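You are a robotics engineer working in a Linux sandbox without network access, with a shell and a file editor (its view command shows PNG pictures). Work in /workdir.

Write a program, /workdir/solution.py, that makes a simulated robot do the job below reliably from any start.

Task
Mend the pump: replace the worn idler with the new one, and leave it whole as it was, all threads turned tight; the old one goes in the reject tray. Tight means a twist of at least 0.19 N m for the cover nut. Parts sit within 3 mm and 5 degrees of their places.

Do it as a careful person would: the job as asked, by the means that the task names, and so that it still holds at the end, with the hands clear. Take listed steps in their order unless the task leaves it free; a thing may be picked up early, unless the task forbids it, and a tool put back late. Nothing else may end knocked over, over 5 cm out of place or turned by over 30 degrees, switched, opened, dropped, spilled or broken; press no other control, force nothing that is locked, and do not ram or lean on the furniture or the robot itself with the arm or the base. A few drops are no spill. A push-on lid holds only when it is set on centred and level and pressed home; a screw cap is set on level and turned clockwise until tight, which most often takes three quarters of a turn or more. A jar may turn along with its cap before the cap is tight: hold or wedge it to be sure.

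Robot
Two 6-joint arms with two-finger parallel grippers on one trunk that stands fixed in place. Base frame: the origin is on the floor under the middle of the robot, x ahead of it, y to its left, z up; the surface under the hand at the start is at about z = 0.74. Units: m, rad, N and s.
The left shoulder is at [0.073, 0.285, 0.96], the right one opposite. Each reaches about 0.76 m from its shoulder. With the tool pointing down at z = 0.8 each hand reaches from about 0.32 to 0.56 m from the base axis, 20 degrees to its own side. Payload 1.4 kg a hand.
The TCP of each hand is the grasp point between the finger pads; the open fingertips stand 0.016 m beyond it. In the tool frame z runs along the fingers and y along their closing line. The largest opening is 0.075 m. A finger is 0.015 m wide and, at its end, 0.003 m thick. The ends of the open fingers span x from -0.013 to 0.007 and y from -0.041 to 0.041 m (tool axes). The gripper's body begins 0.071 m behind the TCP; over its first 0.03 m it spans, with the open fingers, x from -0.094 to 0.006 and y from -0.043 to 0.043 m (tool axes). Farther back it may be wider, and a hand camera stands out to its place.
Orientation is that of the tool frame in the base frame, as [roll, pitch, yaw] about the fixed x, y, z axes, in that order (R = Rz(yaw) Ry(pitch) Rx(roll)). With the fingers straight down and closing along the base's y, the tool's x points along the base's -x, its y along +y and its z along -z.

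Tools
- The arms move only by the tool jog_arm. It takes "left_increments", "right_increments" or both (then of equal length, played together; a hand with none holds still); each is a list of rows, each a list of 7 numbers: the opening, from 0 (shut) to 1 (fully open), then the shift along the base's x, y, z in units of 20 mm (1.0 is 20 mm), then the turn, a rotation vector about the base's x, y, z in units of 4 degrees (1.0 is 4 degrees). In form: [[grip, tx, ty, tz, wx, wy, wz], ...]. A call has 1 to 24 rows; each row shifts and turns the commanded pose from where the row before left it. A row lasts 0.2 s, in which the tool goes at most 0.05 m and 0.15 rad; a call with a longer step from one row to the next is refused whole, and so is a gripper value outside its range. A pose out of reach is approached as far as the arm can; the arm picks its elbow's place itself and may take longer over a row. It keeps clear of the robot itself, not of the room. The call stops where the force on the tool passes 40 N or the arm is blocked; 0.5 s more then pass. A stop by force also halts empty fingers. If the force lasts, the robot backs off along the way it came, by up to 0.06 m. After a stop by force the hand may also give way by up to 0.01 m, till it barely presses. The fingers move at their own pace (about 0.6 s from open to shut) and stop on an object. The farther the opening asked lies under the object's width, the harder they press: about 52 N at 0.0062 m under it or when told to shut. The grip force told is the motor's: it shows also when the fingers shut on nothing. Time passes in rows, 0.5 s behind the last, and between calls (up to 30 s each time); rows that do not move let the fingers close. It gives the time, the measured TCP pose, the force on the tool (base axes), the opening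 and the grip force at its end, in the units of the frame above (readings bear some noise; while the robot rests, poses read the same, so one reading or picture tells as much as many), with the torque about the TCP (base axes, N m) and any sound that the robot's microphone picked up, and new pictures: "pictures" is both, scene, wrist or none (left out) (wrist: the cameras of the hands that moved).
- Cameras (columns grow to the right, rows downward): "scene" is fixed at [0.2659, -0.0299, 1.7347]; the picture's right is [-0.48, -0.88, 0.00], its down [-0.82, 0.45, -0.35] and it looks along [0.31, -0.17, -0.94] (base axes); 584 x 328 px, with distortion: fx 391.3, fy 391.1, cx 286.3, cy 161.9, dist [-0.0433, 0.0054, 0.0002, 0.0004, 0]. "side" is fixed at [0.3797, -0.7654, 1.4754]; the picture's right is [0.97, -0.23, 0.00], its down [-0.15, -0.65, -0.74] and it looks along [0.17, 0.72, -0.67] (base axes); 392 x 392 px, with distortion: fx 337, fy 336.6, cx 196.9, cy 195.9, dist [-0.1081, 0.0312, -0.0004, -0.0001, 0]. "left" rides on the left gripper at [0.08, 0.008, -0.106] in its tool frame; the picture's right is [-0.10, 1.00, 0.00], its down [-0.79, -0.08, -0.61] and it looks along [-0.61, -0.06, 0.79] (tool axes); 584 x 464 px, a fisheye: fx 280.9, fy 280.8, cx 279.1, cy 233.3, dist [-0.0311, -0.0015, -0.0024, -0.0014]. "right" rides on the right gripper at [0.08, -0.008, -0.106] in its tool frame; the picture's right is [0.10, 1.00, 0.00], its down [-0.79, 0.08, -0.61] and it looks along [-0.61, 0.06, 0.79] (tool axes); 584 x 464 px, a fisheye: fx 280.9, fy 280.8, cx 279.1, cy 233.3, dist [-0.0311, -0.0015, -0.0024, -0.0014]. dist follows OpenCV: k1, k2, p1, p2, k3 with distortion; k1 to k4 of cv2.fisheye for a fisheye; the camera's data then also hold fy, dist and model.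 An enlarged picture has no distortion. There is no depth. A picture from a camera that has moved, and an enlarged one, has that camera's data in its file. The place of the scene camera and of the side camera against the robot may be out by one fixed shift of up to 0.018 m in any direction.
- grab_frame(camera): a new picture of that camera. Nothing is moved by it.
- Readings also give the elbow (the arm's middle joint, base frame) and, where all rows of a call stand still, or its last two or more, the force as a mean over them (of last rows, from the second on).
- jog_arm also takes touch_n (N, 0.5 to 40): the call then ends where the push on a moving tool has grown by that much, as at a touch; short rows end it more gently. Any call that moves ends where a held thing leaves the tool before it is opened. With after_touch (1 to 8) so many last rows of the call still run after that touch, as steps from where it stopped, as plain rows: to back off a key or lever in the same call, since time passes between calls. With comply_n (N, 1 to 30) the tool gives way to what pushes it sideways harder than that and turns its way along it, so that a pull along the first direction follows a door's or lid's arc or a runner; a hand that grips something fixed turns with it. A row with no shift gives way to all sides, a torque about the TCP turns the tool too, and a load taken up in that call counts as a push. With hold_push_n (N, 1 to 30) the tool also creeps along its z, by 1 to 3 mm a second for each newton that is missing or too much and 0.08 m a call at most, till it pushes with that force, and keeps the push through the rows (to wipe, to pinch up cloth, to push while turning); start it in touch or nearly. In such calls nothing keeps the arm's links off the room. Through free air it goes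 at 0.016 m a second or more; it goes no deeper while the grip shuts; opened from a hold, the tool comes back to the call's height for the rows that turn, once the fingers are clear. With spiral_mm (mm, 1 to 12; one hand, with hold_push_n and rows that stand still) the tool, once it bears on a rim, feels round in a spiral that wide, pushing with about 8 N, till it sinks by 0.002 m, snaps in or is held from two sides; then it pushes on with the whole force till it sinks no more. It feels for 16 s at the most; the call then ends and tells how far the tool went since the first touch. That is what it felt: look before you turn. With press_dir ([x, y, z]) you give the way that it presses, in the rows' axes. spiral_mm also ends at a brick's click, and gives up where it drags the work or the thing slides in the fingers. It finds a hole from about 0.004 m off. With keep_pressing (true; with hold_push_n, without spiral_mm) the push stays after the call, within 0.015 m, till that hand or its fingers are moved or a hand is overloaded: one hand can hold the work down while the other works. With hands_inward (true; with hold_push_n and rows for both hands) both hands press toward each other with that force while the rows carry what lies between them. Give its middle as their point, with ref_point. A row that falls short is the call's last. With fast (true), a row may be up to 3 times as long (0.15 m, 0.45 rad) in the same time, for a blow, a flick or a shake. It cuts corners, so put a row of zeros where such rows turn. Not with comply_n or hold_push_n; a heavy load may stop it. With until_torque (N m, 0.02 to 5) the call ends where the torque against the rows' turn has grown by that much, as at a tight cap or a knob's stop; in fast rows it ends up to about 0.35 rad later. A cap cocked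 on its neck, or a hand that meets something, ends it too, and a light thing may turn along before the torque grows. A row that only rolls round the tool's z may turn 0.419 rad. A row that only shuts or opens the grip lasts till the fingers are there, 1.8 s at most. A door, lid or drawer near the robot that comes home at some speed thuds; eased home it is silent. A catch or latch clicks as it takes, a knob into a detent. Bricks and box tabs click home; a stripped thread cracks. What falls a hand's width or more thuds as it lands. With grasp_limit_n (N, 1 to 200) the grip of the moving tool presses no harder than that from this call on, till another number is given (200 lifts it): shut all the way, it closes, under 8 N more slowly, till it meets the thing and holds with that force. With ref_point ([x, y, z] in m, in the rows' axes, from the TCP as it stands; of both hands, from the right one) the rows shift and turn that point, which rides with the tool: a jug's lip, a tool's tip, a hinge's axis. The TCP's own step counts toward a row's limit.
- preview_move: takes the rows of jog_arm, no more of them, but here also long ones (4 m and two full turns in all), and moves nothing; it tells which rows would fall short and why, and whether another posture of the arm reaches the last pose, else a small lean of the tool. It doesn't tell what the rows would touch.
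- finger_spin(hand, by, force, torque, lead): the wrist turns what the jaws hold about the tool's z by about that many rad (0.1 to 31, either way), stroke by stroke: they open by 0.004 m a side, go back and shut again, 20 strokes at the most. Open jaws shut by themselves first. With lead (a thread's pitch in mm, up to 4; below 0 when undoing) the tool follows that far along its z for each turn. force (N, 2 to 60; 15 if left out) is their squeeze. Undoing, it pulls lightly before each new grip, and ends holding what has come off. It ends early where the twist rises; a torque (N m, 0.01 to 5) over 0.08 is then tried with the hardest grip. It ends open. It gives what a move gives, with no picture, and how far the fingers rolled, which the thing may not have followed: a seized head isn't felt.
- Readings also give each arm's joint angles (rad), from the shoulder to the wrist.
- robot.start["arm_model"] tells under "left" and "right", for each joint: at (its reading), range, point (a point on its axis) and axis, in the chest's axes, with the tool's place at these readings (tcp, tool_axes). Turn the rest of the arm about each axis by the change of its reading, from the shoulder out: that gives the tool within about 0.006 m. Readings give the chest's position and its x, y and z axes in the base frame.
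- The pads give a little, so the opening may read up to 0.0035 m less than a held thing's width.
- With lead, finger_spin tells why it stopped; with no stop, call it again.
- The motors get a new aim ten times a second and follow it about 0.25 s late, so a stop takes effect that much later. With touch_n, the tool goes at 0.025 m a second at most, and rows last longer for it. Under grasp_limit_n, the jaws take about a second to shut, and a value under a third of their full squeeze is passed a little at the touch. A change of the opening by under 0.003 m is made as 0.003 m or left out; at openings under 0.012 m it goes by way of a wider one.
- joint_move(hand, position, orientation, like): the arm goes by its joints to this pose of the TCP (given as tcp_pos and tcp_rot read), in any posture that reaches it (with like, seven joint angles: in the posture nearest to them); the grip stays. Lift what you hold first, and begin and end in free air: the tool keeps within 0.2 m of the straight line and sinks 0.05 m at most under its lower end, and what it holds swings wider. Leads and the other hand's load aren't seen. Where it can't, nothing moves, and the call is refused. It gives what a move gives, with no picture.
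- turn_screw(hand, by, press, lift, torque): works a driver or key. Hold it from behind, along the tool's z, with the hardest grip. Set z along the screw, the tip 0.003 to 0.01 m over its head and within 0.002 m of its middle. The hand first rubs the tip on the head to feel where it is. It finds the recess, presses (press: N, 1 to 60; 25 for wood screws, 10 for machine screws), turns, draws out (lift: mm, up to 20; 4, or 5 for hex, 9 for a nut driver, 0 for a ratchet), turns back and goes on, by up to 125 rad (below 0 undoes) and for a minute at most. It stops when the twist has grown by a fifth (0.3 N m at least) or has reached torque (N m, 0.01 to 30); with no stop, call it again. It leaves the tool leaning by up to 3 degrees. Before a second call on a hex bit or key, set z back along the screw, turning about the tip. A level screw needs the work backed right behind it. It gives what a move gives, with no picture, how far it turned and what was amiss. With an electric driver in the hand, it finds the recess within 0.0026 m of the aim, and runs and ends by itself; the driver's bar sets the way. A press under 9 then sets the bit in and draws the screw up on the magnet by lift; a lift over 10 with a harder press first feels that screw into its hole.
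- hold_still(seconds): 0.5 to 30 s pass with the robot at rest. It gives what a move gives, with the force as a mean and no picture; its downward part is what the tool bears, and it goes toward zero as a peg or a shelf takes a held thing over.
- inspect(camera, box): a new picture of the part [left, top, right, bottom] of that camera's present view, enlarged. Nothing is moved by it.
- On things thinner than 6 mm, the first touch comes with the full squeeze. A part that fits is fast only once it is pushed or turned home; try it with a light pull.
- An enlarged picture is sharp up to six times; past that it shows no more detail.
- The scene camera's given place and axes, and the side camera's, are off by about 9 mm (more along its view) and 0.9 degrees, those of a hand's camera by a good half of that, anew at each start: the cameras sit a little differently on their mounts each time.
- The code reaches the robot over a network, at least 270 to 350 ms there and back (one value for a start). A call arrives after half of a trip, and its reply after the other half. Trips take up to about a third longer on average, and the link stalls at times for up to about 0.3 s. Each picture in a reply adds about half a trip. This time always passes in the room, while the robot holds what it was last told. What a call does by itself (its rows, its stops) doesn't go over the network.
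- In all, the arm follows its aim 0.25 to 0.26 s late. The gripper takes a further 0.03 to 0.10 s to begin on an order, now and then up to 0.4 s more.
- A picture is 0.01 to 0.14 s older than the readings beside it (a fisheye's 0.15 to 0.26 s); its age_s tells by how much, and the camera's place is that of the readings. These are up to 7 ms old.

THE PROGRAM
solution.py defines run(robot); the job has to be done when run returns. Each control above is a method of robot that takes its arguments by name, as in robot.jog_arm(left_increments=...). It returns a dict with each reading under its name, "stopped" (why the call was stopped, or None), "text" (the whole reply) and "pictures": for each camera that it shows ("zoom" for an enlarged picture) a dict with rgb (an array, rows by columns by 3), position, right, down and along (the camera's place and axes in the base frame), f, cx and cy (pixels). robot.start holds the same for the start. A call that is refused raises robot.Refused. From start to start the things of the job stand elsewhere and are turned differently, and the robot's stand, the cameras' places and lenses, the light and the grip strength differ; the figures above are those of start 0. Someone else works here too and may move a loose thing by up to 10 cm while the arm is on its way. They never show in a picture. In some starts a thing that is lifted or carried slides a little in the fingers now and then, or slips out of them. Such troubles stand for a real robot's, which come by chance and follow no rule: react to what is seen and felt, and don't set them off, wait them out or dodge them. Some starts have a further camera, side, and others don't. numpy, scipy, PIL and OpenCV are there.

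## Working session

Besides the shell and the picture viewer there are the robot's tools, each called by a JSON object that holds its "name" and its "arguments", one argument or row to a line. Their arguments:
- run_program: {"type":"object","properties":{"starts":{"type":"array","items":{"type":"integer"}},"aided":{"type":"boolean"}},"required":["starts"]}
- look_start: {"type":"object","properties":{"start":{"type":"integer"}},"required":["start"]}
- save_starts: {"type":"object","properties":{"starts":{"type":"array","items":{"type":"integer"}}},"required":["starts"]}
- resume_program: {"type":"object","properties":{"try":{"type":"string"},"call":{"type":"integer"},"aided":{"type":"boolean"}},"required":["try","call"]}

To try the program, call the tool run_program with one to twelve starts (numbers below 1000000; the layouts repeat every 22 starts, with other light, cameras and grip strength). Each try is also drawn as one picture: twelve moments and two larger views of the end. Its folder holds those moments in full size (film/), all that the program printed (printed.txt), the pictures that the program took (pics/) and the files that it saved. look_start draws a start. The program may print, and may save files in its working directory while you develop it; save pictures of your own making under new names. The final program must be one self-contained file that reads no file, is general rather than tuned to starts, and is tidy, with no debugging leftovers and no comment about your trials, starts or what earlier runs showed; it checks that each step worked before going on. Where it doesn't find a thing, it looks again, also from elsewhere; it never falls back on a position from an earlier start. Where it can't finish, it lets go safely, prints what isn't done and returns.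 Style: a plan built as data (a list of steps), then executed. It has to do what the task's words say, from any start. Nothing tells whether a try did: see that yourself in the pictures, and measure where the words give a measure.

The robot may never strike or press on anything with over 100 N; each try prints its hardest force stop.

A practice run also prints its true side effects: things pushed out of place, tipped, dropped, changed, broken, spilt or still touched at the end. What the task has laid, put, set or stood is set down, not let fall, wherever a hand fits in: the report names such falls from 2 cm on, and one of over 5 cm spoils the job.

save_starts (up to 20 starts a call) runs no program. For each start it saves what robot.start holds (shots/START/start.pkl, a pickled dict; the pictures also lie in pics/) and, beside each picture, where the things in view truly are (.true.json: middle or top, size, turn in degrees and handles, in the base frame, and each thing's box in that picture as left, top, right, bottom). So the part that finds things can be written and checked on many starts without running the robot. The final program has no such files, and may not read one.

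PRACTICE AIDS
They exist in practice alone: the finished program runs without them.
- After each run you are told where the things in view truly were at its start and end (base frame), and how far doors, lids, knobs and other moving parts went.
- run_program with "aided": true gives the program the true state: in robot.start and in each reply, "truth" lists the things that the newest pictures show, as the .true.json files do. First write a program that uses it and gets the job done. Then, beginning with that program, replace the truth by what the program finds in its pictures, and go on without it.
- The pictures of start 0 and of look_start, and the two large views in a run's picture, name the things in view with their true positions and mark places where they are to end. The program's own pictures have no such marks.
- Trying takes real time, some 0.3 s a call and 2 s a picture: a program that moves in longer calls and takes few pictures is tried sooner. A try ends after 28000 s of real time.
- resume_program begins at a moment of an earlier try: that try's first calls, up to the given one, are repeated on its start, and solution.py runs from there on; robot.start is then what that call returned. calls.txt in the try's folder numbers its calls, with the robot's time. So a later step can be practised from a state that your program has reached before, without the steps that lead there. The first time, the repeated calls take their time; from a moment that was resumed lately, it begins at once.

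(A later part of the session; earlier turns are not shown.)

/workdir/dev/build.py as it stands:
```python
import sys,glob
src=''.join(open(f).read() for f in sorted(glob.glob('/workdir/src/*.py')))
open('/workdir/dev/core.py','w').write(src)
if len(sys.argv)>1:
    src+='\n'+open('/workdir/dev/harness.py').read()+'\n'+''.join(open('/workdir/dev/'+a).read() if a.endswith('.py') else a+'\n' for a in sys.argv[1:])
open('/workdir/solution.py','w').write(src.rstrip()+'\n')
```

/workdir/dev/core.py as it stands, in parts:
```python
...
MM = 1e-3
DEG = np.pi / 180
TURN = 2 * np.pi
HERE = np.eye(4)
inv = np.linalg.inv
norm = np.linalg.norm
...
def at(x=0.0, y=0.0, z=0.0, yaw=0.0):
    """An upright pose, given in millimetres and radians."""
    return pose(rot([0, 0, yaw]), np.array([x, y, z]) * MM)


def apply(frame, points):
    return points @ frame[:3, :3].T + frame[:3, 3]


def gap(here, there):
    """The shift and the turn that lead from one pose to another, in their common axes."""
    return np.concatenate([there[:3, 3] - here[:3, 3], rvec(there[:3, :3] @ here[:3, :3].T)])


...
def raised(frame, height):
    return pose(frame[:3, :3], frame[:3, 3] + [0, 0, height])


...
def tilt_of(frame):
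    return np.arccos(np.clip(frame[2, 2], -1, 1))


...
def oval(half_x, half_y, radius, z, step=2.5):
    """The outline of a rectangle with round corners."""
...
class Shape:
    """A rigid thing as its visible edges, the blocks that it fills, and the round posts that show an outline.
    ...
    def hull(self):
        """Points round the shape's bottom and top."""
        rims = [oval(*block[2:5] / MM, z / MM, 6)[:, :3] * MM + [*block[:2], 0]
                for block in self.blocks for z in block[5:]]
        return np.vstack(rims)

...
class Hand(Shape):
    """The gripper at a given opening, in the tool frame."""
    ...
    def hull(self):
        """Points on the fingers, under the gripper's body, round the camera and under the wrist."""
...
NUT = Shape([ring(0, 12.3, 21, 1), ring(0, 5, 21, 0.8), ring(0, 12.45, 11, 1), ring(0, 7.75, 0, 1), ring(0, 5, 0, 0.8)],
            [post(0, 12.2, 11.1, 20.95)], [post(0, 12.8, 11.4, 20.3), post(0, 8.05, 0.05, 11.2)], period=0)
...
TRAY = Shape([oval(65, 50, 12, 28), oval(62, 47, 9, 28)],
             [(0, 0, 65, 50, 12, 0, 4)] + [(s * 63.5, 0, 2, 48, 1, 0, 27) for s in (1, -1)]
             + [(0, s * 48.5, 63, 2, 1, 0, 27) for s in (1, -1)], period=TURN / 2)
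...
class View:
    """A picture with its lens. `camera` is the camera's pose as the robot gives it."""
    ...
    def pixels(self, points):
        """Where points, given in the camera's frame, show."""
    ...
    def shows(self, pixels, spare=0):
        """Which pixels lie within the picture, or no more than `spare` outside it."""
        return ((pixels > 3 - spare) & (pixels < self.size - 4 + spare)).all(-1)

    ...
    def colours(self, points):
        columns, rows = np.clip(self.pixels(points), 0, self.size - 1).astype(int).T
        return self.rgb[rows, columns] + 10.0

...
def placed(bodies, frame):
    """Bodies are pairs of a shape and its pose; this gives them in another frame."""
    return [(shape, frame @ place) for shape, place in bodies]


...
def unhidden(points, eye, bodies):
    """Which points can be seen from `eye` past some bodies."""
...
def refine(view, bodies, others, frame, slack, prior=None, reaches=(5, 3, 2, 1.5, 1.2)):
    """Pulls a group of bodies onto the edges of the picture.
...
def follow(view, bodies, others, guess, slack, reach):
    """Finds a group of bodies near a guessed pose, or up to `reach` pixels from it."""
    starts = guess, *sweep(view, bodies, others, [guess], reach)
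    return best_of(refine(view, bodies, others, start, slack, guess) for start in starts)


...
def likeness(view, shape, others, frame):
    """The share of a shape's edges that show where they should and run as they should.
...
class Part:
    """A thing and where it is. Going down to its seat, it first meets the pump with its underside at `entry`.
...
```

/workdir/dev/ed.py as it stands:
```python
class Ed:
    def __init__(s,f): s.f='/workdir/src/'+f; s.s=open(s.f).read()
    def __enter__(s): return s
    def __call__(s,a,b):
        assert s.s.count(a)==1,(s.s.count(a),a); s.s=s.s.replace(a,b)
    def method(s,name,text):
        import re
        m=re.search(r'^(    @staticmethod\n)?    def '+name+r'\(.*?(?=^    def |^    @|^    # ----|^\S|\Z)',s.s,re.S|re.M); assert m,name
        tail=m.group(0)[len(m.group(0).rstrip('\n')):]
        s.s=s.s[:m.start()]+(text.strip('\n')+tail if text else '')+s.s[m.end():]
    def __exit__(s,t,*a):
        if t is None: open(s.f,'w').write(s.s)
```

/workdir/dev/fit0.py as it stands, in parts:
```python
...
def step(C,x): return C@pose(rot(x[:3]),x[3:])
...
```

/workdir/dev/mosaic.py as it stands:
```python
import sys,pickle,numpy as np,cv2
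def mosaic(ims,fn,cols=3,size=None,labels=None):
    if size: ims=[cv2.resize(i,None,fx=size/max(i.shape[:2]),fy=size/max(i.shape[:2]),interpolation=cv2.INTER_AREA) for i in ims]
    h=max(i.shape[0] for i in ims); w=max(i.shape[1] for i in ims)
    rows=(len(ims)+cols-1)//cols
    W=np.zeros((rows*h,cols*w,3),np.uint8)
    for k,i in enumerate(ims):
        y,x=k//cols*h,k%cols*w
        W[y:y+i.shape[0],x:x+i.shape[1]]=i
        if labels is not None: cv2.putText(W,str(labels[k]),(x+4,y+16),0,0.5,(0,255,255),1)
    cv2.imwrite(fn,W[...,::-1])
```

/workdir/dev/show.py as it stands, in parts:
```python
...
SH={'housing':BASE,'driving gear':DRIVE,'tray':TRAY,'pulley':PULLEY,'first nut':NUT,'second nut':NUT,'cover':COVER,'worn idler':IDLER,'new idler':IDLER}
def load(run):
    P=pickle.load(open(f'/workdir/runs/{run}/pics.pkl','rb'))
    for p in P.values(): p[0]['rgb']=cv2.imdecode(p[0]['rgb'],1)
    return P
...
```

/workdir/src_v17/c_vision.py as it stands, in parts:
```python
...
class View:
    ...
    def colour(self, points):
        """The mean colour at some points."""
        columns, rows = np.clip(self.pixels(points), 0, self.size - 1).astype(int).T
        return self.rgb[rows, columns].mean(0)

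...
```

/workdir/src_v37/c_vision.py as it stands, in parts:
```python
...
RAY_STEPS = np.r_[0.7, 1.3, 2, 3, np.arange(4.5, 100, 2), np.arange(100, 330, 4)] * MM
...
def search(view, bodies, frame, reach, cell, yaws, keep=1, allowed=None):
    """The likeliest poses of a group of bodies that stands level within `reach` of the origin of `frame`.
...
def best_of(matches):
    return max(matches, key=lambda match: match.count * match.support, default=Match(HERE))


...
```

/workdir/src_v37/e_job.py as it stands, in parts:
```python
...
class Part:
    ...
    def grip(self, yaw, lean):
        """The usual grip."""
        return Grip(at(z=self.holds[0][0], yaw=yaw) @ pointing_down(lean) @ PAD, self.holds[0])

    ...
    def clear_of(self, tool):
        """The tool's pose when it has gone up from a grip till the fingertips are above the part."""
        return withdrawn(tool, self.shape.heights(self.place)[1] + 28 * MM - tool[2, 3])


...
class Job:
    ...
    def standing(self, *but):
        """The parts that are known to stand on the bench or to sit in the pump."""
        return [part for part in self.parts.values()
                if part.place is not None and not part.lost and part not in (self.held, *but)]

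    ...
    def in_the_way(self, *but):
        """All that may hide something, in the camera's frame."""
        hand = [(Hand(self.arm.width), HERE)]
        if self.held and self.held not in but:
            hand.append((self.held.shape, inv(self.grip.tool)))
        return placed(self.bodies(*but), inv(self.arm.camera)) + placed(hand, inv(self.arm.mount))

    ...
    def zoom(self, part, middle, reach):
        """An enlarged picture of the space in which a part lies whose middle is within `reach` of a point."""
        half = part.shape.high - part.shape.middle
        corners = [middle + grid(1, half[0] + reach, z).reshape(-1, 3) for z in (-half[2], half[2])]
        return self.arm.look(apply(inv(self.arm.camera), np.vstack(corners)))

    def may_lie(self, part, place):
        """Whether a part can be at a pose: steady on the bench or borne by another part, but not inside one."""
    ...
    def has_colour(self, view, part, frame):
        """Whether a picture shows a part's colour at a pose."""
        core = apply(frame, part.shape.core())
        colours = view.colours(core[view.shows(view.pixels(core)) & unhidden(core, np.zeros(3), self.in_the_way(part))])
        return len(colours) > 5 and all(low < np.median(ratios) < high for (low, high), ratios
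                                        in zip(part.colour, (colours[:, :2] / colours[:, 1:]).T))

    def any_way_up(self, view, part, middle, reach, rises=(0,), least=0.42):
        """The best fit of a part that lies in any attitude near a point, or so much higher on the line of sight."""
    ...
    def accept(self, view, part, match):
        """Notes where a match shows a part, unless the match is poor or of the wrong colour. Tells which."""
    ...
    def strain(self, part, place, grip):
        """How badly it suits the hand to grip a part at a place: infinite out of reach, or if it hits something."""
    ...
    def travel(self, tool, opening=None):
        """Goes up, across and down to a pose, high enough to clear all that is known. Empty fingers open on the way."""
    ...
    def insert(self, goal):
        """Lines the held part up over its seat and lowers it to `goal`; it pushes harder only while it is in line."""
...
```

View /workdir/dev/m1.png

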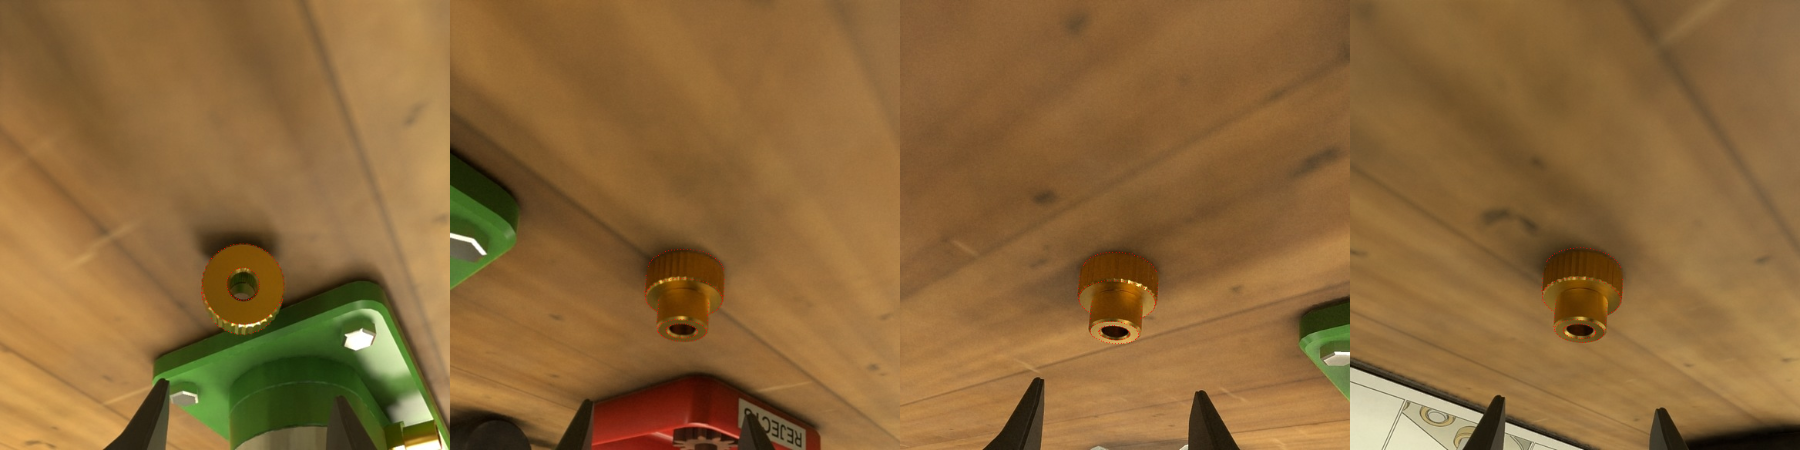

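```bash
cd /workdir/dev && cat > e38.py <<'E'
from ed import Ed
with Ed('e_job.py') as e:
    e('[(1, 1.9), (1.7, 5)]','[(1, 2.1), (1.7, 9)]')
    e('''unless the match is poor or of the wrong colour. Tells which."""''','''unless the match is poor. Tells which."""''')
    e('''match.count < 60 or not self.has_colour(view, part, frame):''','''match.count < 60:''')
    e('''        rating = likeness(view, shape, others, match.frame) if part.holds else 1
        if rating < (0.58 if shape is NUT or tilt_of(guess) > DEG else 0.42) and part in self.standing():
            other = self.any_way_up(view, part, middle, reach + 15 * MM, least=max(rating + 0.05, 0.42))
            if self.accept(view, part, other):
                return True
        if part.lost and (rating < 0.42 or not self.may_lie(part, self.arm.camera @ match.frame)):
            return False
        return rating > 0.3 and self.accept(view, part, match)
''','''        fits = self.has_colour(view, part, match.frame)
        if part.holds:
            rating = likeness(view, shape, others, match.frame)
            if part not in self.standing():
                fits = fits and rating > 0.42 and self.may_lie(part, self.arm.camera @ match.frame)
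            elif rating > (0.58 if shape is NUT or tilt_of(guess) > DEG or not fits else 0.42):
                fits = True
            else:
                other = self.any_way_up(view, part, middle, reach + 15 * MM, least=max(rating + 0.05, 0.42))
                fits, match = (True, other) if other.count >= 60 else (fits and rating > 0.3, match)
        return fits and self.accept(view, part, match)
''')
    e('''        self.held, self.grip = None, None
''','''        self.held, self.grip, self.tried = None, None, []
''')
    e('''        """Of (cost, place, grip), the one that suits best, with its strain added; None if none is under `bound`."""
''','''        """Of (cost, place, grip), the one that suits best, with its strain added; None if none is under `bound`.

        Poses like those that were tried in vain count as harder."""
''')
    e('''                known[key] = self.strain(part, place, grip)
''','''                steps = [gap(place @ grip.tool, tool) for tool in self.tried]
                repeats = sum(norm(step[:3]) < 20 * MM and norm(step[3:]) < 25 * DEG for step in steps)
                known[key] = self.strain(part, place, grip) + 0.5 * repeats ** 2
''')
    e('''        self.travel(raised(part.clear_of(part.place @ grip.tool), 10 * MM), grip.opening)
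''','''        self.tried.append(part.place @ grip.tool)
        self.travel(raised(part.clear_of(part.place @ grip.tool), 10 * MM), grip.opening)
''')
    e('''        self.held, self.grip, grip.tool, part.searches = part, grip, inv(in_hand), 0
''','''        self.held, self.grip, grip.tool = part, grip, inv(in_hand)
        self.tried, part.searches = [], 0
''')
E
python3 e38.py; cd ..; grep -h -A1 "===== 2 " runs/037*/log.txt | head -0; for r in runs/03[167]_*; do awk '/===== 2 /,/===== 3 /' $r/log.txt | grep "examine.*new idler True" | sed "s|^|$r |" | cut -c1-70; done | head -40
```

```text
runs/031_start26 examine #11 new idler True 0.85/160 0.85/159 guess [ 
runs/031_start27 examine #13 new idler True 0.87/161 0.86/160 guess [1
runs/031_start28 examine #13 new idler True 0.63/113 0.62/111 guess [ 
runs/031_start29 examine #11 new idler True 0.59/107 0.61/110 guess [5
runs/031_start30 examine #11 new idler True 0.78/145 0.77/143 guess [ 
runs/031_start31 examine #13 new idler True 0.88/166 0.87/164 guess [ 
runs/031_start32 examine #11 new idler True 0.23/41 0.21/36 guess [-63
runs/031_start33 examine #11 new idler True 0.79/137 0.78/135 guess [1
runs/031_start34 examine #13 new idler True 0.69/122 0.73/129 guess [1
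runs/031_start35 examine #11 new idler True 0.95/161 0.96/164 guess [ 
runs/031_start36 examine #13 new idler True 0.83/151 0.82/150 guess [-
runs/031_start37 examine #11 new idler True 0.81/145 0.80/142 guess [-
runs/036_start56 examine #13 new idler True 0.71/123 0.71/123 guess [1
runs/036_start57 examine #13 new idler True 0.99/169 0.99/168 guess [ 
runs/036_start58 examine #13 new idler True 0.91/169 0.91/169 guess [-
runs/036_start59 examine #11 new idler True 0.82/146 0.81/145 guess [-
runs/036_start60 examine #11 new idler True 0.88/165 0.88/165 guess [1
runs/036_start61 examine #11 new idler True 0.91/154 0.91/155 guess [ 
runs/036_start62 examine #13 new idler True 0.96/163 0.96/163 guess [ 
runs/036_start63 examine #11 new idler True 0.96/163 0.95/162 guess [ 
runs/036_start64 examine #13 new idler True 0.63/113 0.60/107 guess [6
runs/036_start65 examine #12 new idler True 0.90/176 0.90/176 guess [ 
runs/036_start66 examine #11 new idler True 0.68/122 0.66/118 guess [-
runs/036_start67 examine #11 new idler True 0.87/170 0.86/169 guess [1
runs/037_start68 examine #11 new idler True 0.81/145 0.81/146 guess [-
runs/037_start69 examine #13 new idler True 0.92/173 0.92/174 guess [ 
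runs/037_start70 examine #11 new idler True 0.85/160 0.85/160 guess [ 
runs/037_start72 examine #13 new idler True 0.67/118 0.68/118 guess [ 
runs/037_start73 examine #11 new idler True 0.59/107 0.61/109 guess [5
runs/037_start74 examine #13 new idler True 0.81/150 0.80/148 guess [ 
runs/037_start75 examine #13 new idler True 0.95/180 0.96/181 guess [ 
runs/037_start76 examine #26 new idler True 0.88/155 0.88/155 guess [ 
runs/037_start77 examine #11 new idler True 0.73/127 0.74/129 guess [1
runs/037_start78 examine #13 new idler True 0.69/123 0.70/125 guess [1
runs/037_start79 examine #13 new idler True 0.92/156 0.92/157 guess [ 
runs/037_start80 examine #13 new idler True 0.88/162 0.88/162 guess [-
```

```bash
cd /workdir/dev && cat > e39.py <<'E'
from ed import Ed
with Ed('e_job.py') as e:
    e('''            else:
                other = self.any_way_up(view, part, middle, reach + 15 * MM, least=max(rating + 0.05, 0.42))
                fits, match = (True, other) if other.count >= 60 else (fits and rating > 0.3, match)
''','''            else:
                fits = fits and rating > 0.3
                other = self.any_way_up(view, part, middle, reach + 15 * MM, least=max(rating + 0.05, 0.42))
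                if self.accept(view, part, other):
                    return True
''')
E
python3 e39.py; cd .. && python3 dev/build.py && cd dev && cat > k16.py <<'E'
import sys,re,glob; sys.path.insert(0,'/workdir/dev')
from show import *
cv2.setNumThreads(1)
for f in sorted(glob.glob('/workdir/runs/03[367]_*/pics.pkl')):
    run=f.split('/')[-2]; log=open(f'/workdir/runs/{run}/log.txt').read().split('===== 3 ')[0]
    P=load(run); out=[]
    for n,name in re.findall(r'examine #(\d+) (.*?) True',log):
        p,s=P[int(n)]; v=View(p); C=s['tool']@s['mount']; pl=s['parts'][name][0]
        sh=SH[name]; B=[(SH[k],q) for k,(q,_) in s['parts'].items() if q is not None and k!=name]
        others=placed(B,inv(C))+[(Hand(s['width']),inv(s['mount']))]
        mm=refine(v,[(sh,HERE)],others,inv(C)@pl,[1e-3]*3+[0.01]*3,reaches=(1.5,1.2))
        core=apply(mm.frame,sh.core()); col=v.colours(core[v.shows(v.pixels(core))&unhidden(core,np.zeros(3),others)])
        out.append('%s sup %.2f/%d like %.2f z %.0f col %s'%(name,mm.support,mm.count,likeness(v,sh,others,mm.frame),pl[2,3]*1e3,np.median(col[:,:2]/col[:,1:],0).round(2)))
    print(run[9:],' | '.join(sorted(out)))
E
OMP_NUM_THREADS=1 python3 k16.py
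```

```text
27 new idler sup 0.85/159 like 0.83 z -0 col [1.05 1.18] | tray sup 0.91/311 like 0.75 z -1 col [2.34 1.21]
31 new idler sup 0.83/158 like 0.92 z -1 col [1.03 1.15] | tray sup 0.89/302 like 0.74 z -1 col [2.58 1.25]
34 new idler sup 0.71/127 like 0.67 z -1 col [1.05 1.22] | tray sup 0.94/322 like 0.80 z -1 col [2.58 1.22]
35 new idler sup 0.98/166 like 0.99 z -1 col [1.01 1.01] | tray sup 0.93/316 like 0.78 z -2 col [2.4  1.24]
38 new idler sup 0.89/167 like 0.93 z -2 col [1.04 1.17] | tray sup 0.72/212 like 0.51 z -1 col [2.32 1.2 ]
39 new idler sup 0.92/157 like 0.99 z -1 col [1. 1.] | tray sup 0.46/132 like 0.40 z 0 col [2.72 1.3 ]
40 new idler sup 0.93/158 like 0.94 z -0 col [0.98 0.99] | tray sup 0.92/314 like 0.72 z -3 col [2.28 1.17]
41 new idler sup 0.92/157 like 0.94 z -1 col [1. 1.] | tray sup 0.58/157 like 0.40 z -5 col [2.59 1.32]
42 new idler sup 0.57/101 like 0.60 z 3 col [1.   1.24] | tray sup 0.91/312 like 0.75 z -2 col [2.34 1.2 ]
43 new idler sup 0.93/182 like 0.93 z -1 col [1.04 1.13] | tray sup 0.64/137 like 0.29 z 1 col [2.57 1.22]
44 new idler sup 0.60/107 like 0.74 z 4 col [1.09 1.28] | tray sup 0.74/216 like 0.47 z 4 col [2.47 1.23]
45 new idler sup 0.86/169 like 0.89 z 0 col [1. 1.] | tray sup 0.61/207 like 0.46 z -2 col [2.42 1.23]
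56 new idler sup 0.67/120 like 0.68 z 1 col [1.06 1.19] | tray sup 0.85/290 like 0.71 z -1 col [2.32 1.17]
57 new idler sup 0.99/168 like 1.00 z 0 col [1. 1.] | tray sup 0.89/304 like 0.72 z -2 col [2.39 1.26]
58 new idler sup 0.92/171 like 0.94 z -1 col [1.   1.01] | tray sup 0.95/324 like 0.81 z -2 col [2.39 1.2 ]
59 new idler sup 0.81/145 like 0.82 z -1 col [1.03 1.22] | tray sup 0.70/209 like 0.54 z -1 col [2.27 1.24]
60 new idler sup 0.88/166 like 0.91 z -1 col [1.01 1.17] | tray sup 0.59/165 like 0.44 z -1 col [2.17 1.26]
61 new idler sup 0.91/155 like 0.90 z -0 col [1.07 1.18] | tray sup 0.62/172 like 0.55 z -1 col [2.22 1.25]
62 new idler sup 0.96/164 like 0.99 z -1 col [1.   0.98] | tray sup 0.92/313 like 0.74 z -2 col [2.34 1.17]
63 new idler sup 0.96/163 like 0.98 z -1 col [1. 1.] | tray sup 0.53/144 like 0.42 z -5 col [2.3  1.25]
64 new idler sup 0.63/112 like 0.61 z -0 col [1.04 1.24] | tray sup 0.93/317 like 0.72 z -3 col [2.43 1.22]
65 new idler sup 0.91/178 like 0.90 z -0 col [1.03 1.13] | tray sup 0.65/146 like 0.38 z -3 col [2.32 1.18]
66 new idler sup 0.67/120 like 0.70 z 3 col [1.11 1.31] | tray sup 0.76/226 like 0.52 z -1 col [2.39 1.25]
67 new idler sup 0.86/169 like 0.89 z -0 col [1. 1.] | tray sup 0.71/242 like 0.48 z -2 col [2.29 1.25]
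68 new idler sup 0.79/143 like 0.81 z -1 col [0.98 1.02] | tray sup 0.70/239 like 0.56 z 3 col [2.33 1.22]
69 new idler sup 0.89/170 like 0.94 z -2 col [1.03 1.17] | tray sup 0.93/317 like 0.83 z -3 col [2.56 1.28]
70 new idler sup 0.86/161 like 0.82 z 0 col [1.02 1.16] | tray sup 0.60/203 like 0.54 z -1 col [2.4  1.21]
72 new idler sup 0.68/117 like 0.66 z 2 col [1.09 1.26] | tray sup 0.91/311 like 0.83 z -3 col [2.31 1.23]
73 new idler sup 0.64/115 like 0.65 z 4 col [1.07 1.26] | tray sup 0.62/211 like 0.54 z -2 col [2.38 1.22]
74 new idler sup 0.80/148 like 0.73 z 1 col [1.03 1.2 ] | tray sup 0.65/219 like 0.60 z -2 col [1.99 1.22]
75 new idler sup 0.88/166 like 0.95 z -1 col [1.03 1.23] | tray sup 0.85/284 like 0.61 z 1 col [2.58 1.35]
76 new idler sup 0.88/156 like 0.65 z 3 col [1.11 1.32] | tray sup 0.63/175 like 0.44 z -1 col [1.86 1.18]
77 new idler sup 0.75/131 like 0.66 z -0 col [1.01 1.21] | tray sup 0.71/207 like 0.52 z -2 col [2.39 1.21]
78 new idler sup 0.69/123 like 0.66 z 1 col [1.03 1.21] | tray sup 0.89/304 like 0.78 z -2 col [2.37 1.18]
79 new idler sup 0.92/157 like 0.94 z -0 col [1.03 1.04] | tray sup 0.94/320 like 0.80 z -2 col [2.42 1.21]
80 new idler sup 0.86/160 like 0.94 z -1 col [1.04 1.1 ] | tray sup 0.91/312 like 0.78 z -0 col [2.58 1.23]
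```

```bash
cd /workdir && for r in 033_start39 036_start63 036_start60 037_start70 033_start41; do echo $r; grep "examine.*tray" runs/$r/log.txt | cut -c1-150; done; python3 dev/show.py 036_start63 2 600 $(grep "examine.*tray True" runs/036_start63/log.txt | sed 's/.*#\([0-9]*\) .*/\1/' | head -2)
```

```text
033_start39
examine #10 tray True 0.56/161 0.59/167 guess [-135.68  -14.04    0.  ] -> [-138.92  -13.55    0.43] r[ 0.   0.  97.7] tilt0
examine #390 tray True 0.77/226 0.71/208 guess [-138.92  -13.55    0.43] -> [-137.4   -11.89    1.42] r[ 0.    0.   96.39] tilt0
036_start63
examine #10 tray True 0.50/132 0.54/148 guess [-264.34   21.05    0.  ] -> [-273.95   26.4    -4.74] r[0.   0.   3.34] tilt0
examine #395 tray True 0.59/171 0.63/185 guess [-273.95   26.4    -4.74] -> [-274.8    29.99    1.87] r[0.   0.   3.79] tilt0
036_start60
examine #10 tray True 0.57/162 0.61/169 guess [-266.68   21.05    0.  ] -> [-270.07   25.26   -0.76] r[0.   0.   3.01] tilt0
examine #583 tray True 0.57/162 0.66/186 guess [-270.07   25.26   -0.76] -> [-276.37   28.56    5.27] r[0.   0.   3.04] tilt0
037_start70
examine #10 tray True 0.53/182 0.60/206 guess [-264.34   21.05    0.  ] -> [-270.27   25.38   -1.29] r[0.   0.   3.09] tilt0
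examine #388 tray True 0.65/177 0.67/183 guess [-270.27   25.38   -1.29] -> [-272.93   29.16    2.11] r[0.   0.   2.85] tilt0
033_start41
examine #10 tray True 0.53/141 0.55/150 guess [-266.68   21.05    0.  ] -> [-275.15   26.54   -5.37] r[0.   0.   3.72] tilt0
examine #422 tray True 0.67/201 0.67/201 guess [-275.15   26.54   -5.37] -> [-274.01   28.62    1.82] r[0.  0.  3.1] tilt0
```

View /workdir/dev/m1.png

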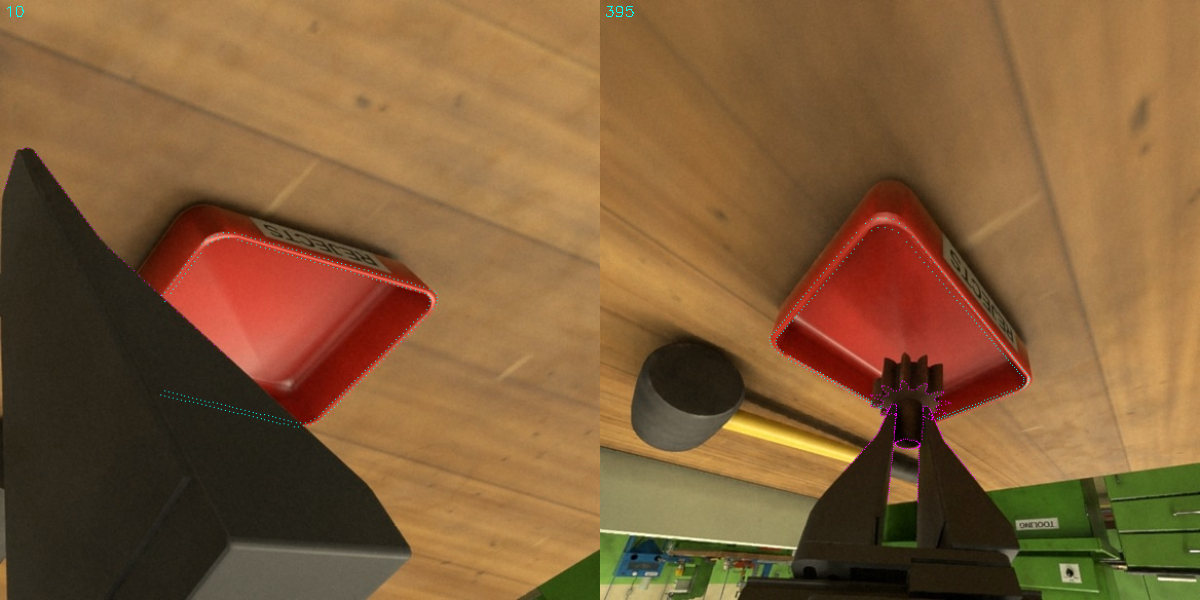

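```bash
cd /workdir && grep -h "examine.*tray" runs/03[1367]_*/log.txt | awk '{n=substr($2,2)+0; split($5,a,"/"); split($6,b,"/"); m=(a[1]>b[1]?a[1]:b[1]); print (n<60?"first":"second"),$4,m}' | sort | uniq -c | awk '{printf "%s %s %s x%s; ",$2,$3,$4,$1}'; echo; grep -h "^ *see #" runs/03[67]_*/log.txt | python3 -c "
import sys,re,numpy as np
P=[];H=[]
for l in sys.stdin:
    m=re.findall(r'(\d\.\d\d)/(\d+)',l)
    P.append([float(x) for x in m[-1]])
    if len(m)>1: H.append([float(x) for x in m[0]])
for A in P,H: A=np.array(A); print(len(A),np.percentile(A,[0,.1,.5,1,5,50],axis=0).T)
"; grep -h Setback runs/03[1367]_*/log.txt | sed 's/first nut\|second nut/nut/;s/worn idler\|new idler/idler/' | sort | uniq -c | sort -rn | cut -c1-150
```

```text
first False 0.17 x1; first False 0.24 x4; first False 0.25 x1; first False 0.26 x1; first False 0.27 x4; first False 0.28 x3; first False 0.30 x5; first False 0.31 x2; first False 0.32 x3; first False 0.33 x9; first False 0.34 x2; first False 0.35 x5; first False 0.38 x6; first False 0.39 x2; first False 0.40 x3; first False 0.41 x2; first False 0.42 x1; first False 0.43 x5; first False 0.44 x1; first False 0.45 x1; first False 0.46 x3; first False 0.47 x1; first False 0.48 x1; first False 0.49 x1; first False 0.50 x1; first False 0.58 x1; first False 0.62 x1; first True 0.50 x1; first True 0.51 x1; first True 0.54 x1; first True 0.55 x1; first True 0.59 x2; first True 0.60 x3; first True 0.61 x2; first True 0.62 x2; first True 0.63 x1; first True 0.64 x2; first True 0.65 x1; first True 0.67 x1; first True 0.68 x1; first True 0.69 x2; first True 0.70 x1; first True 0.72 x1; first True 0.73 x2; first True 0.74 x1; first True 0.78 x1; first True 0.83 x1; first True 0.87 x2; first True 0.88 x3; first True 0.89 x2; first True 0.90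 x2; first True 0.91 x4; first True 0.93 x3; first True 0.94 x4; second True 0.55 x1; second True 0.57 x1; second True 0.60 x2; second True 0.62 x1; second True 0.63 x4; second True 0.64 x2; second True 0.66 x4; second True 0.67 x5; second True 0.68 x2; second True 0.69 x6; second True 0.70 x3; second True 0.71 x2; second True 0.72 x2; second True 0.73 x1; second True 0.75 x1; second True 0.76 x1; second True 0.77 x2; second True 0.78 x1; second True 0.86 x1; 
3894 [[6.10000e-01 7.48930e-01 7.80000e-01 8.00000e-01 8.30000e-01 9.00000e-01]
 [2.26000e+02 2.32893e+02 2.42000e+02 2.55860e+02 4.62650e+02 6.86000e+02]]
904 [[  0.6       0.6       0.64515   0.7403    0.82      0.88   ]
 [ 73.       74.806    75.515    77.       83.      134.     ]]
     62 Setback: the nut is not where it was.
     37 Setback: there is no way to grip the idler.
     34 Setback: the idler left the fingers.
     23 Setback: the nut left the fingers.
     20 Setback: the idler lies otherwise than it seemed.
     20 Setback: the idler is not where it was.
     19 Setback: the key on the shaft is nowhere to be seen.
     19 Setback: the arm was stopped: something is in its way.
     18 Setback: the cover left the fingers.
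     17 Setback: the cover is not where it was.
     16 Setback: the hand does not come to rest at the cover.
     13 Setback: the pulley is not where it was.
     11 Setback: the pulley left the fingers.
     11 Setback: a pose is out of reach.
      6 Setback: the cover had to be pushed clear.
      5 Setback: the pulley lies otherwise than it seemed.
      4 Setback: the nut does not stay where it was put.
      4 Setback: the idler does not stay where it was put.
      4 Setback: the cover cannot be gripped as it seems to lie.
      3 Setback: the hand does not come to rest at the nut.
      3 Setback: the hand does not come to rest at the idler.
      3 Setback: the cover does not come off.
      2 Setback: the idler had to be pushed clear.
      2 Setback: the hand does not come to rest at the pulley.
      1 Setback: the pulley had to be pushed clear.
      1 Setback: the nut lies otherwise than it seemed.
      1 Setback: the arm was stopped: stopped in row 8 (right hand): the force on the tool passed its limit at 45 N (the readings are from after the s
      1 Setback: the arm was stopped: stopped in row 8 (right hand): the force on the tool passed its limit at 44 N (the readings are from after the s
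      1 Setback: the arm was stopped: stopped in row 8 (right hand): the arm was blocked (forearm on something outside); the commanded pose is now the
      1 Setback: the arm was stopped: stopped in row 7 (right hand): the force on the tool passed its limit at 45 N (the readings are from after the s
      1 Setback: the arm was stopped: stopped in row 6 (right hand): the force on the tool passed its limit at 44 N (the readings are from after the s
      1 Setback: the arm was stopped: stopped in row 4 (right hand): the force on the tool passed its limit at 52 N (the readings are from after the s
      1 Setback: the arm was stopped: stopped in row 4 (right hand): the force on the tool passed its limit at 43 N (the readings are from after the s
      1 Setback: the arm was stopped: stopped in row 4 (right hand): the force on the tool passed its limit at 42 N (the readings are from after the s
      1 Setback: the arm was stopped: stopped in row 4 (right hand): the arm was blocked; the commanded pose is now the measured one.
      1 Setback: the arm was stopped: stopped in row 24 (right hand): the force on the tool passed its limit at 52 N (the readings are from after the 
      1 Setback: the arm was stopped: stopped in row 2 (right hand): the arm was blocked (forearm on something outside); the commanded pose is now the
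```

```bash
cd /workdir/dev && cat > k17.py <<'E'
import sys,re,glob; sys.path.insert(0,'/workdir/dev')
from show import *
cv2.setNumThreads(1)
D=[]
for f in sorted(glob.glob('/workdir/runs/03[1367]_*/pics.pkl')):
    run=f.split('/')[-2]; log=open(f'/workdir/runs/{run}/log.txt').read()
    P=load(run); true=None
    ms=re.findall(r'examine #(\d+) tray (True|False) .*? guess \[(.*?)\]',log)
    good=[P[int(n)][1]['parts']['tray'][0] for n,ok,_ in ms if ok=='True']
    for n,ok,g in ms:
        p,s=P[int(n)]; g=np.array(g.split(),float)*MM
        D.append(dict(run=run,n=int(n),ok=ok=='True',p=p,s=s,guess=g,true=s['parts']['tray'][0] if ok=='True' else good[0]))
pickle.dump(D,open('tray.pkl','wb')); print(len(D))
E
OMP_NUM_THREADS=1 python3 k17.py; cat > k18.py <<'E'
import sys,re,glob; sys.path.insert(0,'/workdir/dev')
from show import *
import show
cv2.setNumThreads(1)
D=[d for d in pickle.load(open('tray.pkl','rb')) if d['ok']]
ims=[]
for d in [d for d in D if d['n']>60][:48:8]:
    v=View(d['p']); s=d['s']; C=s['tool']@s['mount']; F=inv(C)@d['true']
    px=v.pixels(apply(F,TRAY.hull())); c=(px.min(0)+px.max(0))/2; h=int((px.max(0)-px.min(0)).max()/2+10)
    im=cv2.resize(cv2.getRectSubPix(v.rgb,(2*h,2*h),tuple(map(float,c))),(600,600),interpolation=cv2.INTER_CUBIC)
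    for x,y in (v.pixels(apply(F,np.vstack([TRAY.points[::2],oval(65,50,12,0,5)[:,:3]*MM])))-c+h)*300/h: cv2.circle(im,(int(x),int(y)),1,(0,255,255),-1)
    ims.append(im)
cv2.imwrite('m1.png',np.vstack([np.hstack(ims[:3]),np.hstack(ims[3:6])])[...,::-1])
E
OMP_NUM_THREADS=1 python3 k18.py
```

```text
156
```

View /workdir/dev/m1.png

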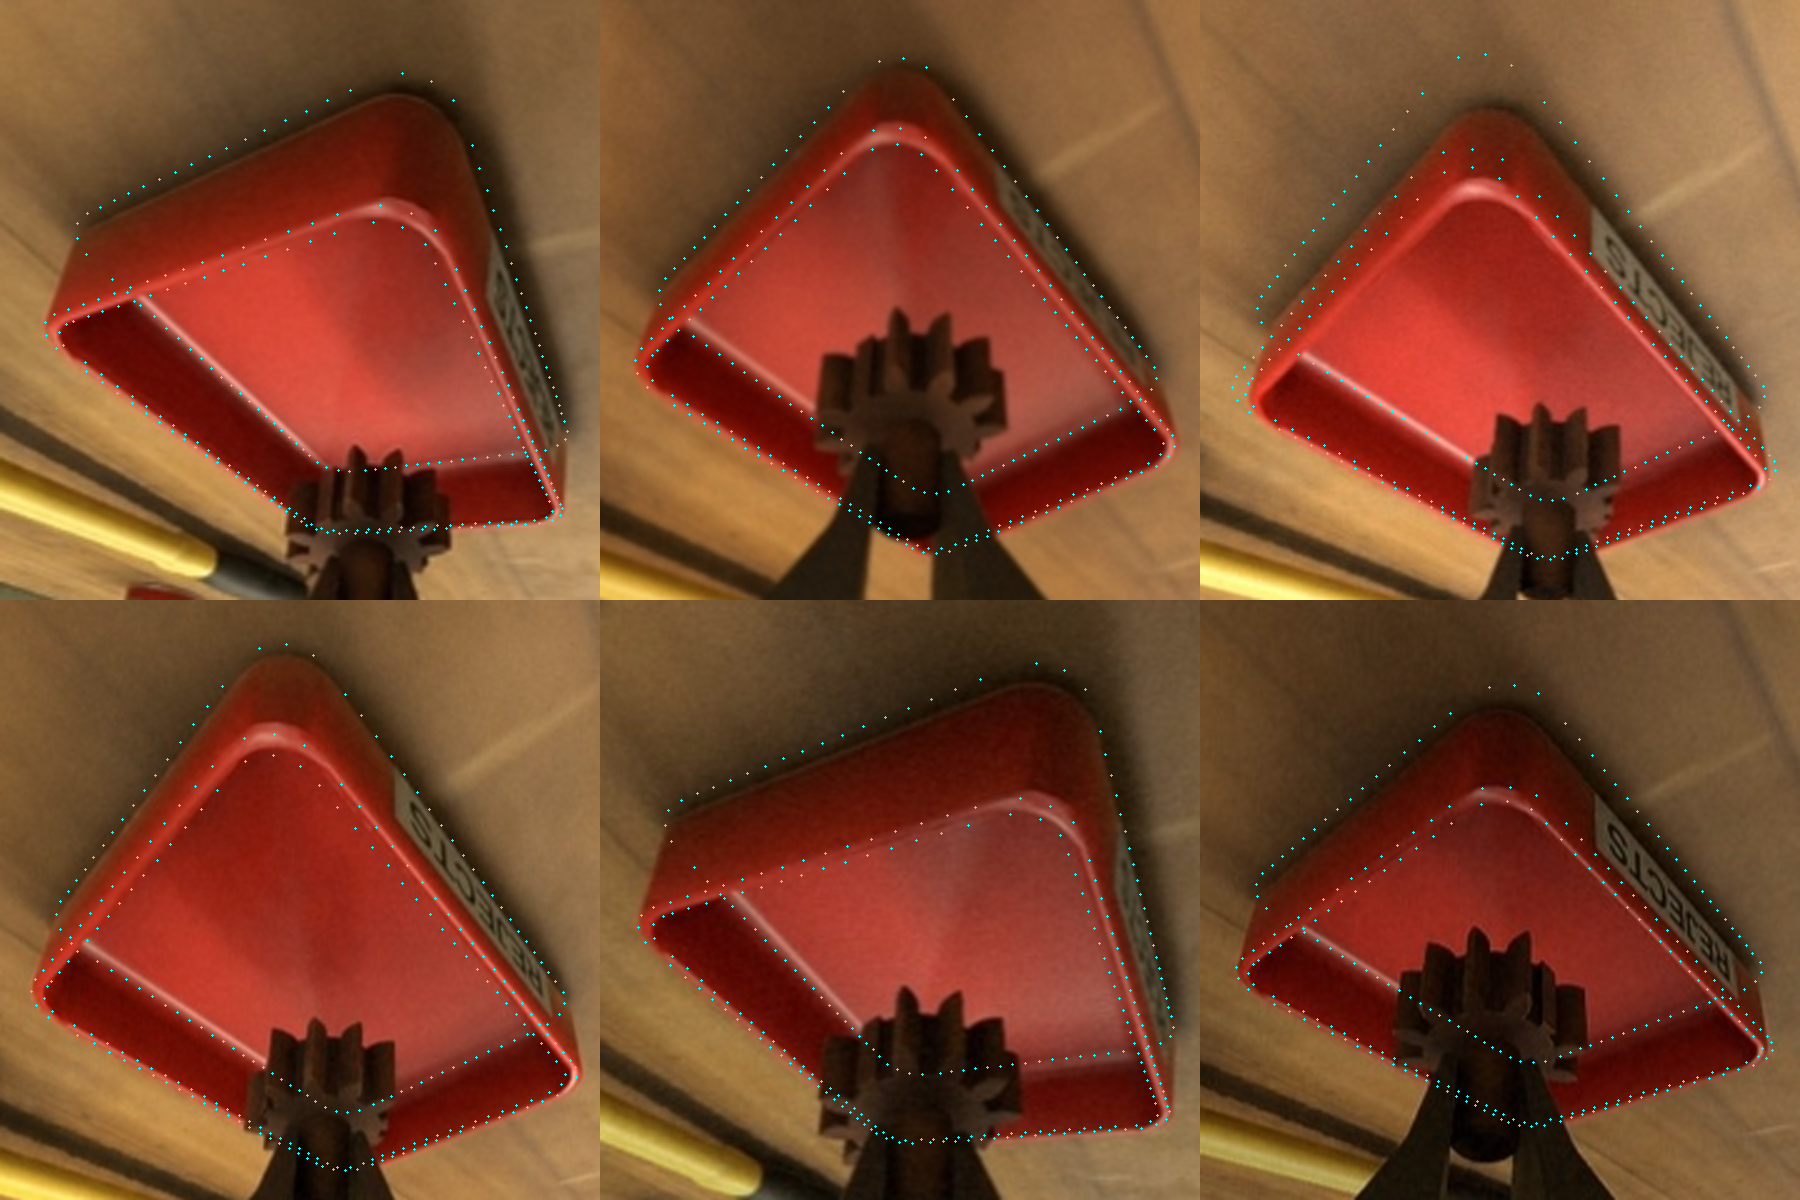

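```bash
cd /workdir/dev && cat > k19.py <<'E'
import sys,re,glob; sys.path.insert(0,'/workdir/dev')
from show import *
import core
cv2.setNumThreads(1)
D=[d for d in pickle.load(open('tray.pkl','rb')) if d['ok']]
def mk(edges): return Shape(edges,TRAY.blocks/MM,period=TURN/2)
for d in D:
    s=d['s']; d['v']=View(d['p']); C=d['C']=s['tool']@s['mount']
    B=[(SH[k],q) for k,(q,_) in s['parts'].items() if q is not None and k!='tray']
    d['O']=placed(B,inv(C))+[(Hand(s['width']),inv(s['mount']))]+([(SH[s['held']],inv(s['mount'])@s['in_hand'])] if s['held'] else [])
slack=Part('t',TRAY).slack(10,4,0.7,10)
def test(a):
    name,edges=a; sh=mk(edges); R=[]
    for d in D:
        m=follow(d['v'],[(sh,HERE)],d['O'],inv(d['C'])@d['true'],slack,10); R.append((d['n']>60,m.support,m.count)); d['v'].blurred={}
    R=np.array(R)
    print(name,*[np.percentile(R[R[:,0]==k,1],[0,10,50,90]).round(2) for k in (0,1)],flush=True)
rim=[oval(65,50,12,28),oval(62,47,9,28)]
rim2=[oval(65,50,12,27.5),oval(62.5,47.5,9.5,27.5)]
rim3=[oval(64.7,49.7,12,27.7),oval(62.7,47.7,10,27.7)]
if __name__=='__main__':
    from multiprocessing import Pool
    Pool(2).map(test,[('now',rim),('rim2',rim2),('rim3',rim3),('outer',rim[:1]),('foot2',rim2+[oval(65,50,12,2)]),('foot3.5',rim2+[oval(65,50,12,3.5)]),('foot3.5+floor',rim2+[oval(65,50,12,3.5),oval(61,46,8,5)]),('outer+foot',rim2[:1]+[oval(65,50,12,3)])],1)
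E
OMP_NUM_THREADS=1 python3 k19.py
```

```text
rim2 [0.45 0.58 0.74 0.93] [0.59 0.66 0.7  0.82]
now [0.48 0.57 0.72 0.92] [0.53 0.61 0.67 0.74]
outer [0.51 0.74 0.91 0.97] [0.83 0.85 0.94 0.96]
rim3 [0.39 0.61 0.81 0.93] [0.62 0.66 0.8  0.87]
foot2 [0.45 0.58 0.75 0.92] [0.59 0.65 0.7  0.78]
foot3.5 [0.44 0.57 0.77 0.94] [0.59 0.65 0.7  0.81]
outer+foot [0.44 0.76 0.92 0.97] [0.79 0.85 0.94 0.96]
foot3.5+floor [0.39 0.51 0.73 0.93] [0.61 0.64 0.71 0.82]
```

```bash
cd /workdir/dev && cat > e40.py <<'E'
from ed import Ed
with Ed('b_shapes.py') as e:
    e('[oval(65, 50, 12, 28), oval(62, 47, 9, 28)]','[oval(65, 50, 12, 27.7), oval(65, 50, 12, 3)]')
with Ed('c_vision.py') as e:
    e('np.minimum(RAY_STEPS, distance - 50 * MM)','np.minimum(RAY_STEPS * np.maximum(1, distance / 0.38), distance - 50 * MM)')
with Ed('e_job.py') as e:
    e.method('examine','''
    def examine(self, part, guess, reach=25 * MM):
        """Looks closely for a part near a pose, and notes where it is. Tells whether it is there."""
        shape, middle = part.shape, apply(guess, part.shape.middle)
        view = self.zoom(part, middle, reach)
        frame, body, others = inv(self.arm.camera) @ guess, [(shape, HERE)], self.in_the_way(part)
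        if tilt_of(guess) > DEG:
            match = follow(view, body, others, frame, part.slack(10, 10, 6, 10), 40)
        else:
            yaws = np.arange(-15, 15, 2) * DEG if shape.period else [0]
            starts = frame, frame @ search(view, body, frame, reach, max(0.5 * MM, shape.high[0] / 80), yaws)[0]
            match = best_of(follow(view, body, others, start, part.slack(10, 4, 0.7, 10), 10) for start in starts)
        coloured, rating = self.has_colour(view, part, match.frame), likeness(view, shape, others, match.frame)
        if shape is TRAY:
            fits = coloured and match.support > 0.68
        elif part not in self.standing():
            fits = coloured and rating > 0.42 and self.may_lie(part, self.arm.camera @ match.frame)
        elif rating > (0.42 if coloured and shape is not NUT and tilt_of(guess) < DEG else 0.58):
            fits = True
        else:
            other = self.any_way_up(view, part, middle, reach + 15 * MM, least=max(rating + 0.05, 0.42))
            if self.accept(view, part, other):
                return True
            fits = coloured and rating > 0.3
        return fits and self.accept(view, part, match)
''')
E
python3 e40.py; cd ..; python3 dev/build.py; cd dev; cat > k20.py <<'E'
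import sys,re,glob; sys.path.insert(0,'/workdir/dev')
from show import *
cv2.setNumThreads(1)
D=[d for d in pickle.load(open('tray.pkl','rb')) if d['ok']]
slack=Part('t',TRAY).slack(10,4,0.7,10)
def one(d):
    s=d['s']; v=View(d['p']); C=s['tool']@s['mount']
    B=[(SH[k],q) for k,(q,_) in s['parts'].items() if q is not None and k!='tray']
    O=placed(B,inv(C))+[(Hand(s['width']),inv(s['mount']))]+([(SH[s['held']],inv(s['mount'])@s['in_hand'])] if s['held'] else [])
    out=[d['n']>60]
    for off in HERE,at(12,-12,0,8*DEG),at(15,15,0,90*DEG),at(-15,15,0,90*DEG),at(70,0),at(0,70),at(-70,0),at(0,-70):
        frame=inv(C)@d['true']@off; body=[(TRAY,HERE)]
        starts=frame,frame@search(v,body,frame,0.025,TRAY.high[0]/80,np.arange(-15,15,2)*DEG)[0]
        m=best_of(follow(v,body,O,st,slack,10) for st in starts); out.append(m.support)
    return out
if __name__=='__main__':
    from multiprocessing import Pool
    R=np.array(Pool(2).map(one,D,4))
    np.set_printoptions(precision=2,suppress=True)
    for k in 0,1: print(np.percentile(R[R[:,0]==k,1:],[0,10,50,90,100],axis=0))
E
time OMP_NUM_THREADS=1 python3 k20.py
```

```text
[[0.   0.   0.   0.   0.   0.   0.   0.1 ]
 [0.79 0.75 0.55 0.54 0.36 0.25 0.35 0.23]
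 [0.87 0.86 0.76 0.69 0.53 0.42 0.43 0.52]
 [0.96 0.96 0.86 0.78 0.74 0.69 0.7  0.68]
 [0.98 0.98 0.94 0.83 0.87 0.75 0.87 0.77]]
[[0.79 0.76 0.3  0.46 0.29 0.18 0.28 0.22]
 [0.87 0.87 0.58 0.51 0.34 0.49 0.31 0.23]
 [0.94 0.94 0.79 0.58 0.42 0.59 0.37 0.44]
 [0.96 0.96 0.84 0.8  0.49 0.66 0.56 0.68]
 [0.97 0.97 0.87 0.84 0.54 0.7  0.62 0.83]]
real	2m11.576s
user	4m6.209s
sys	0m7.596s
```

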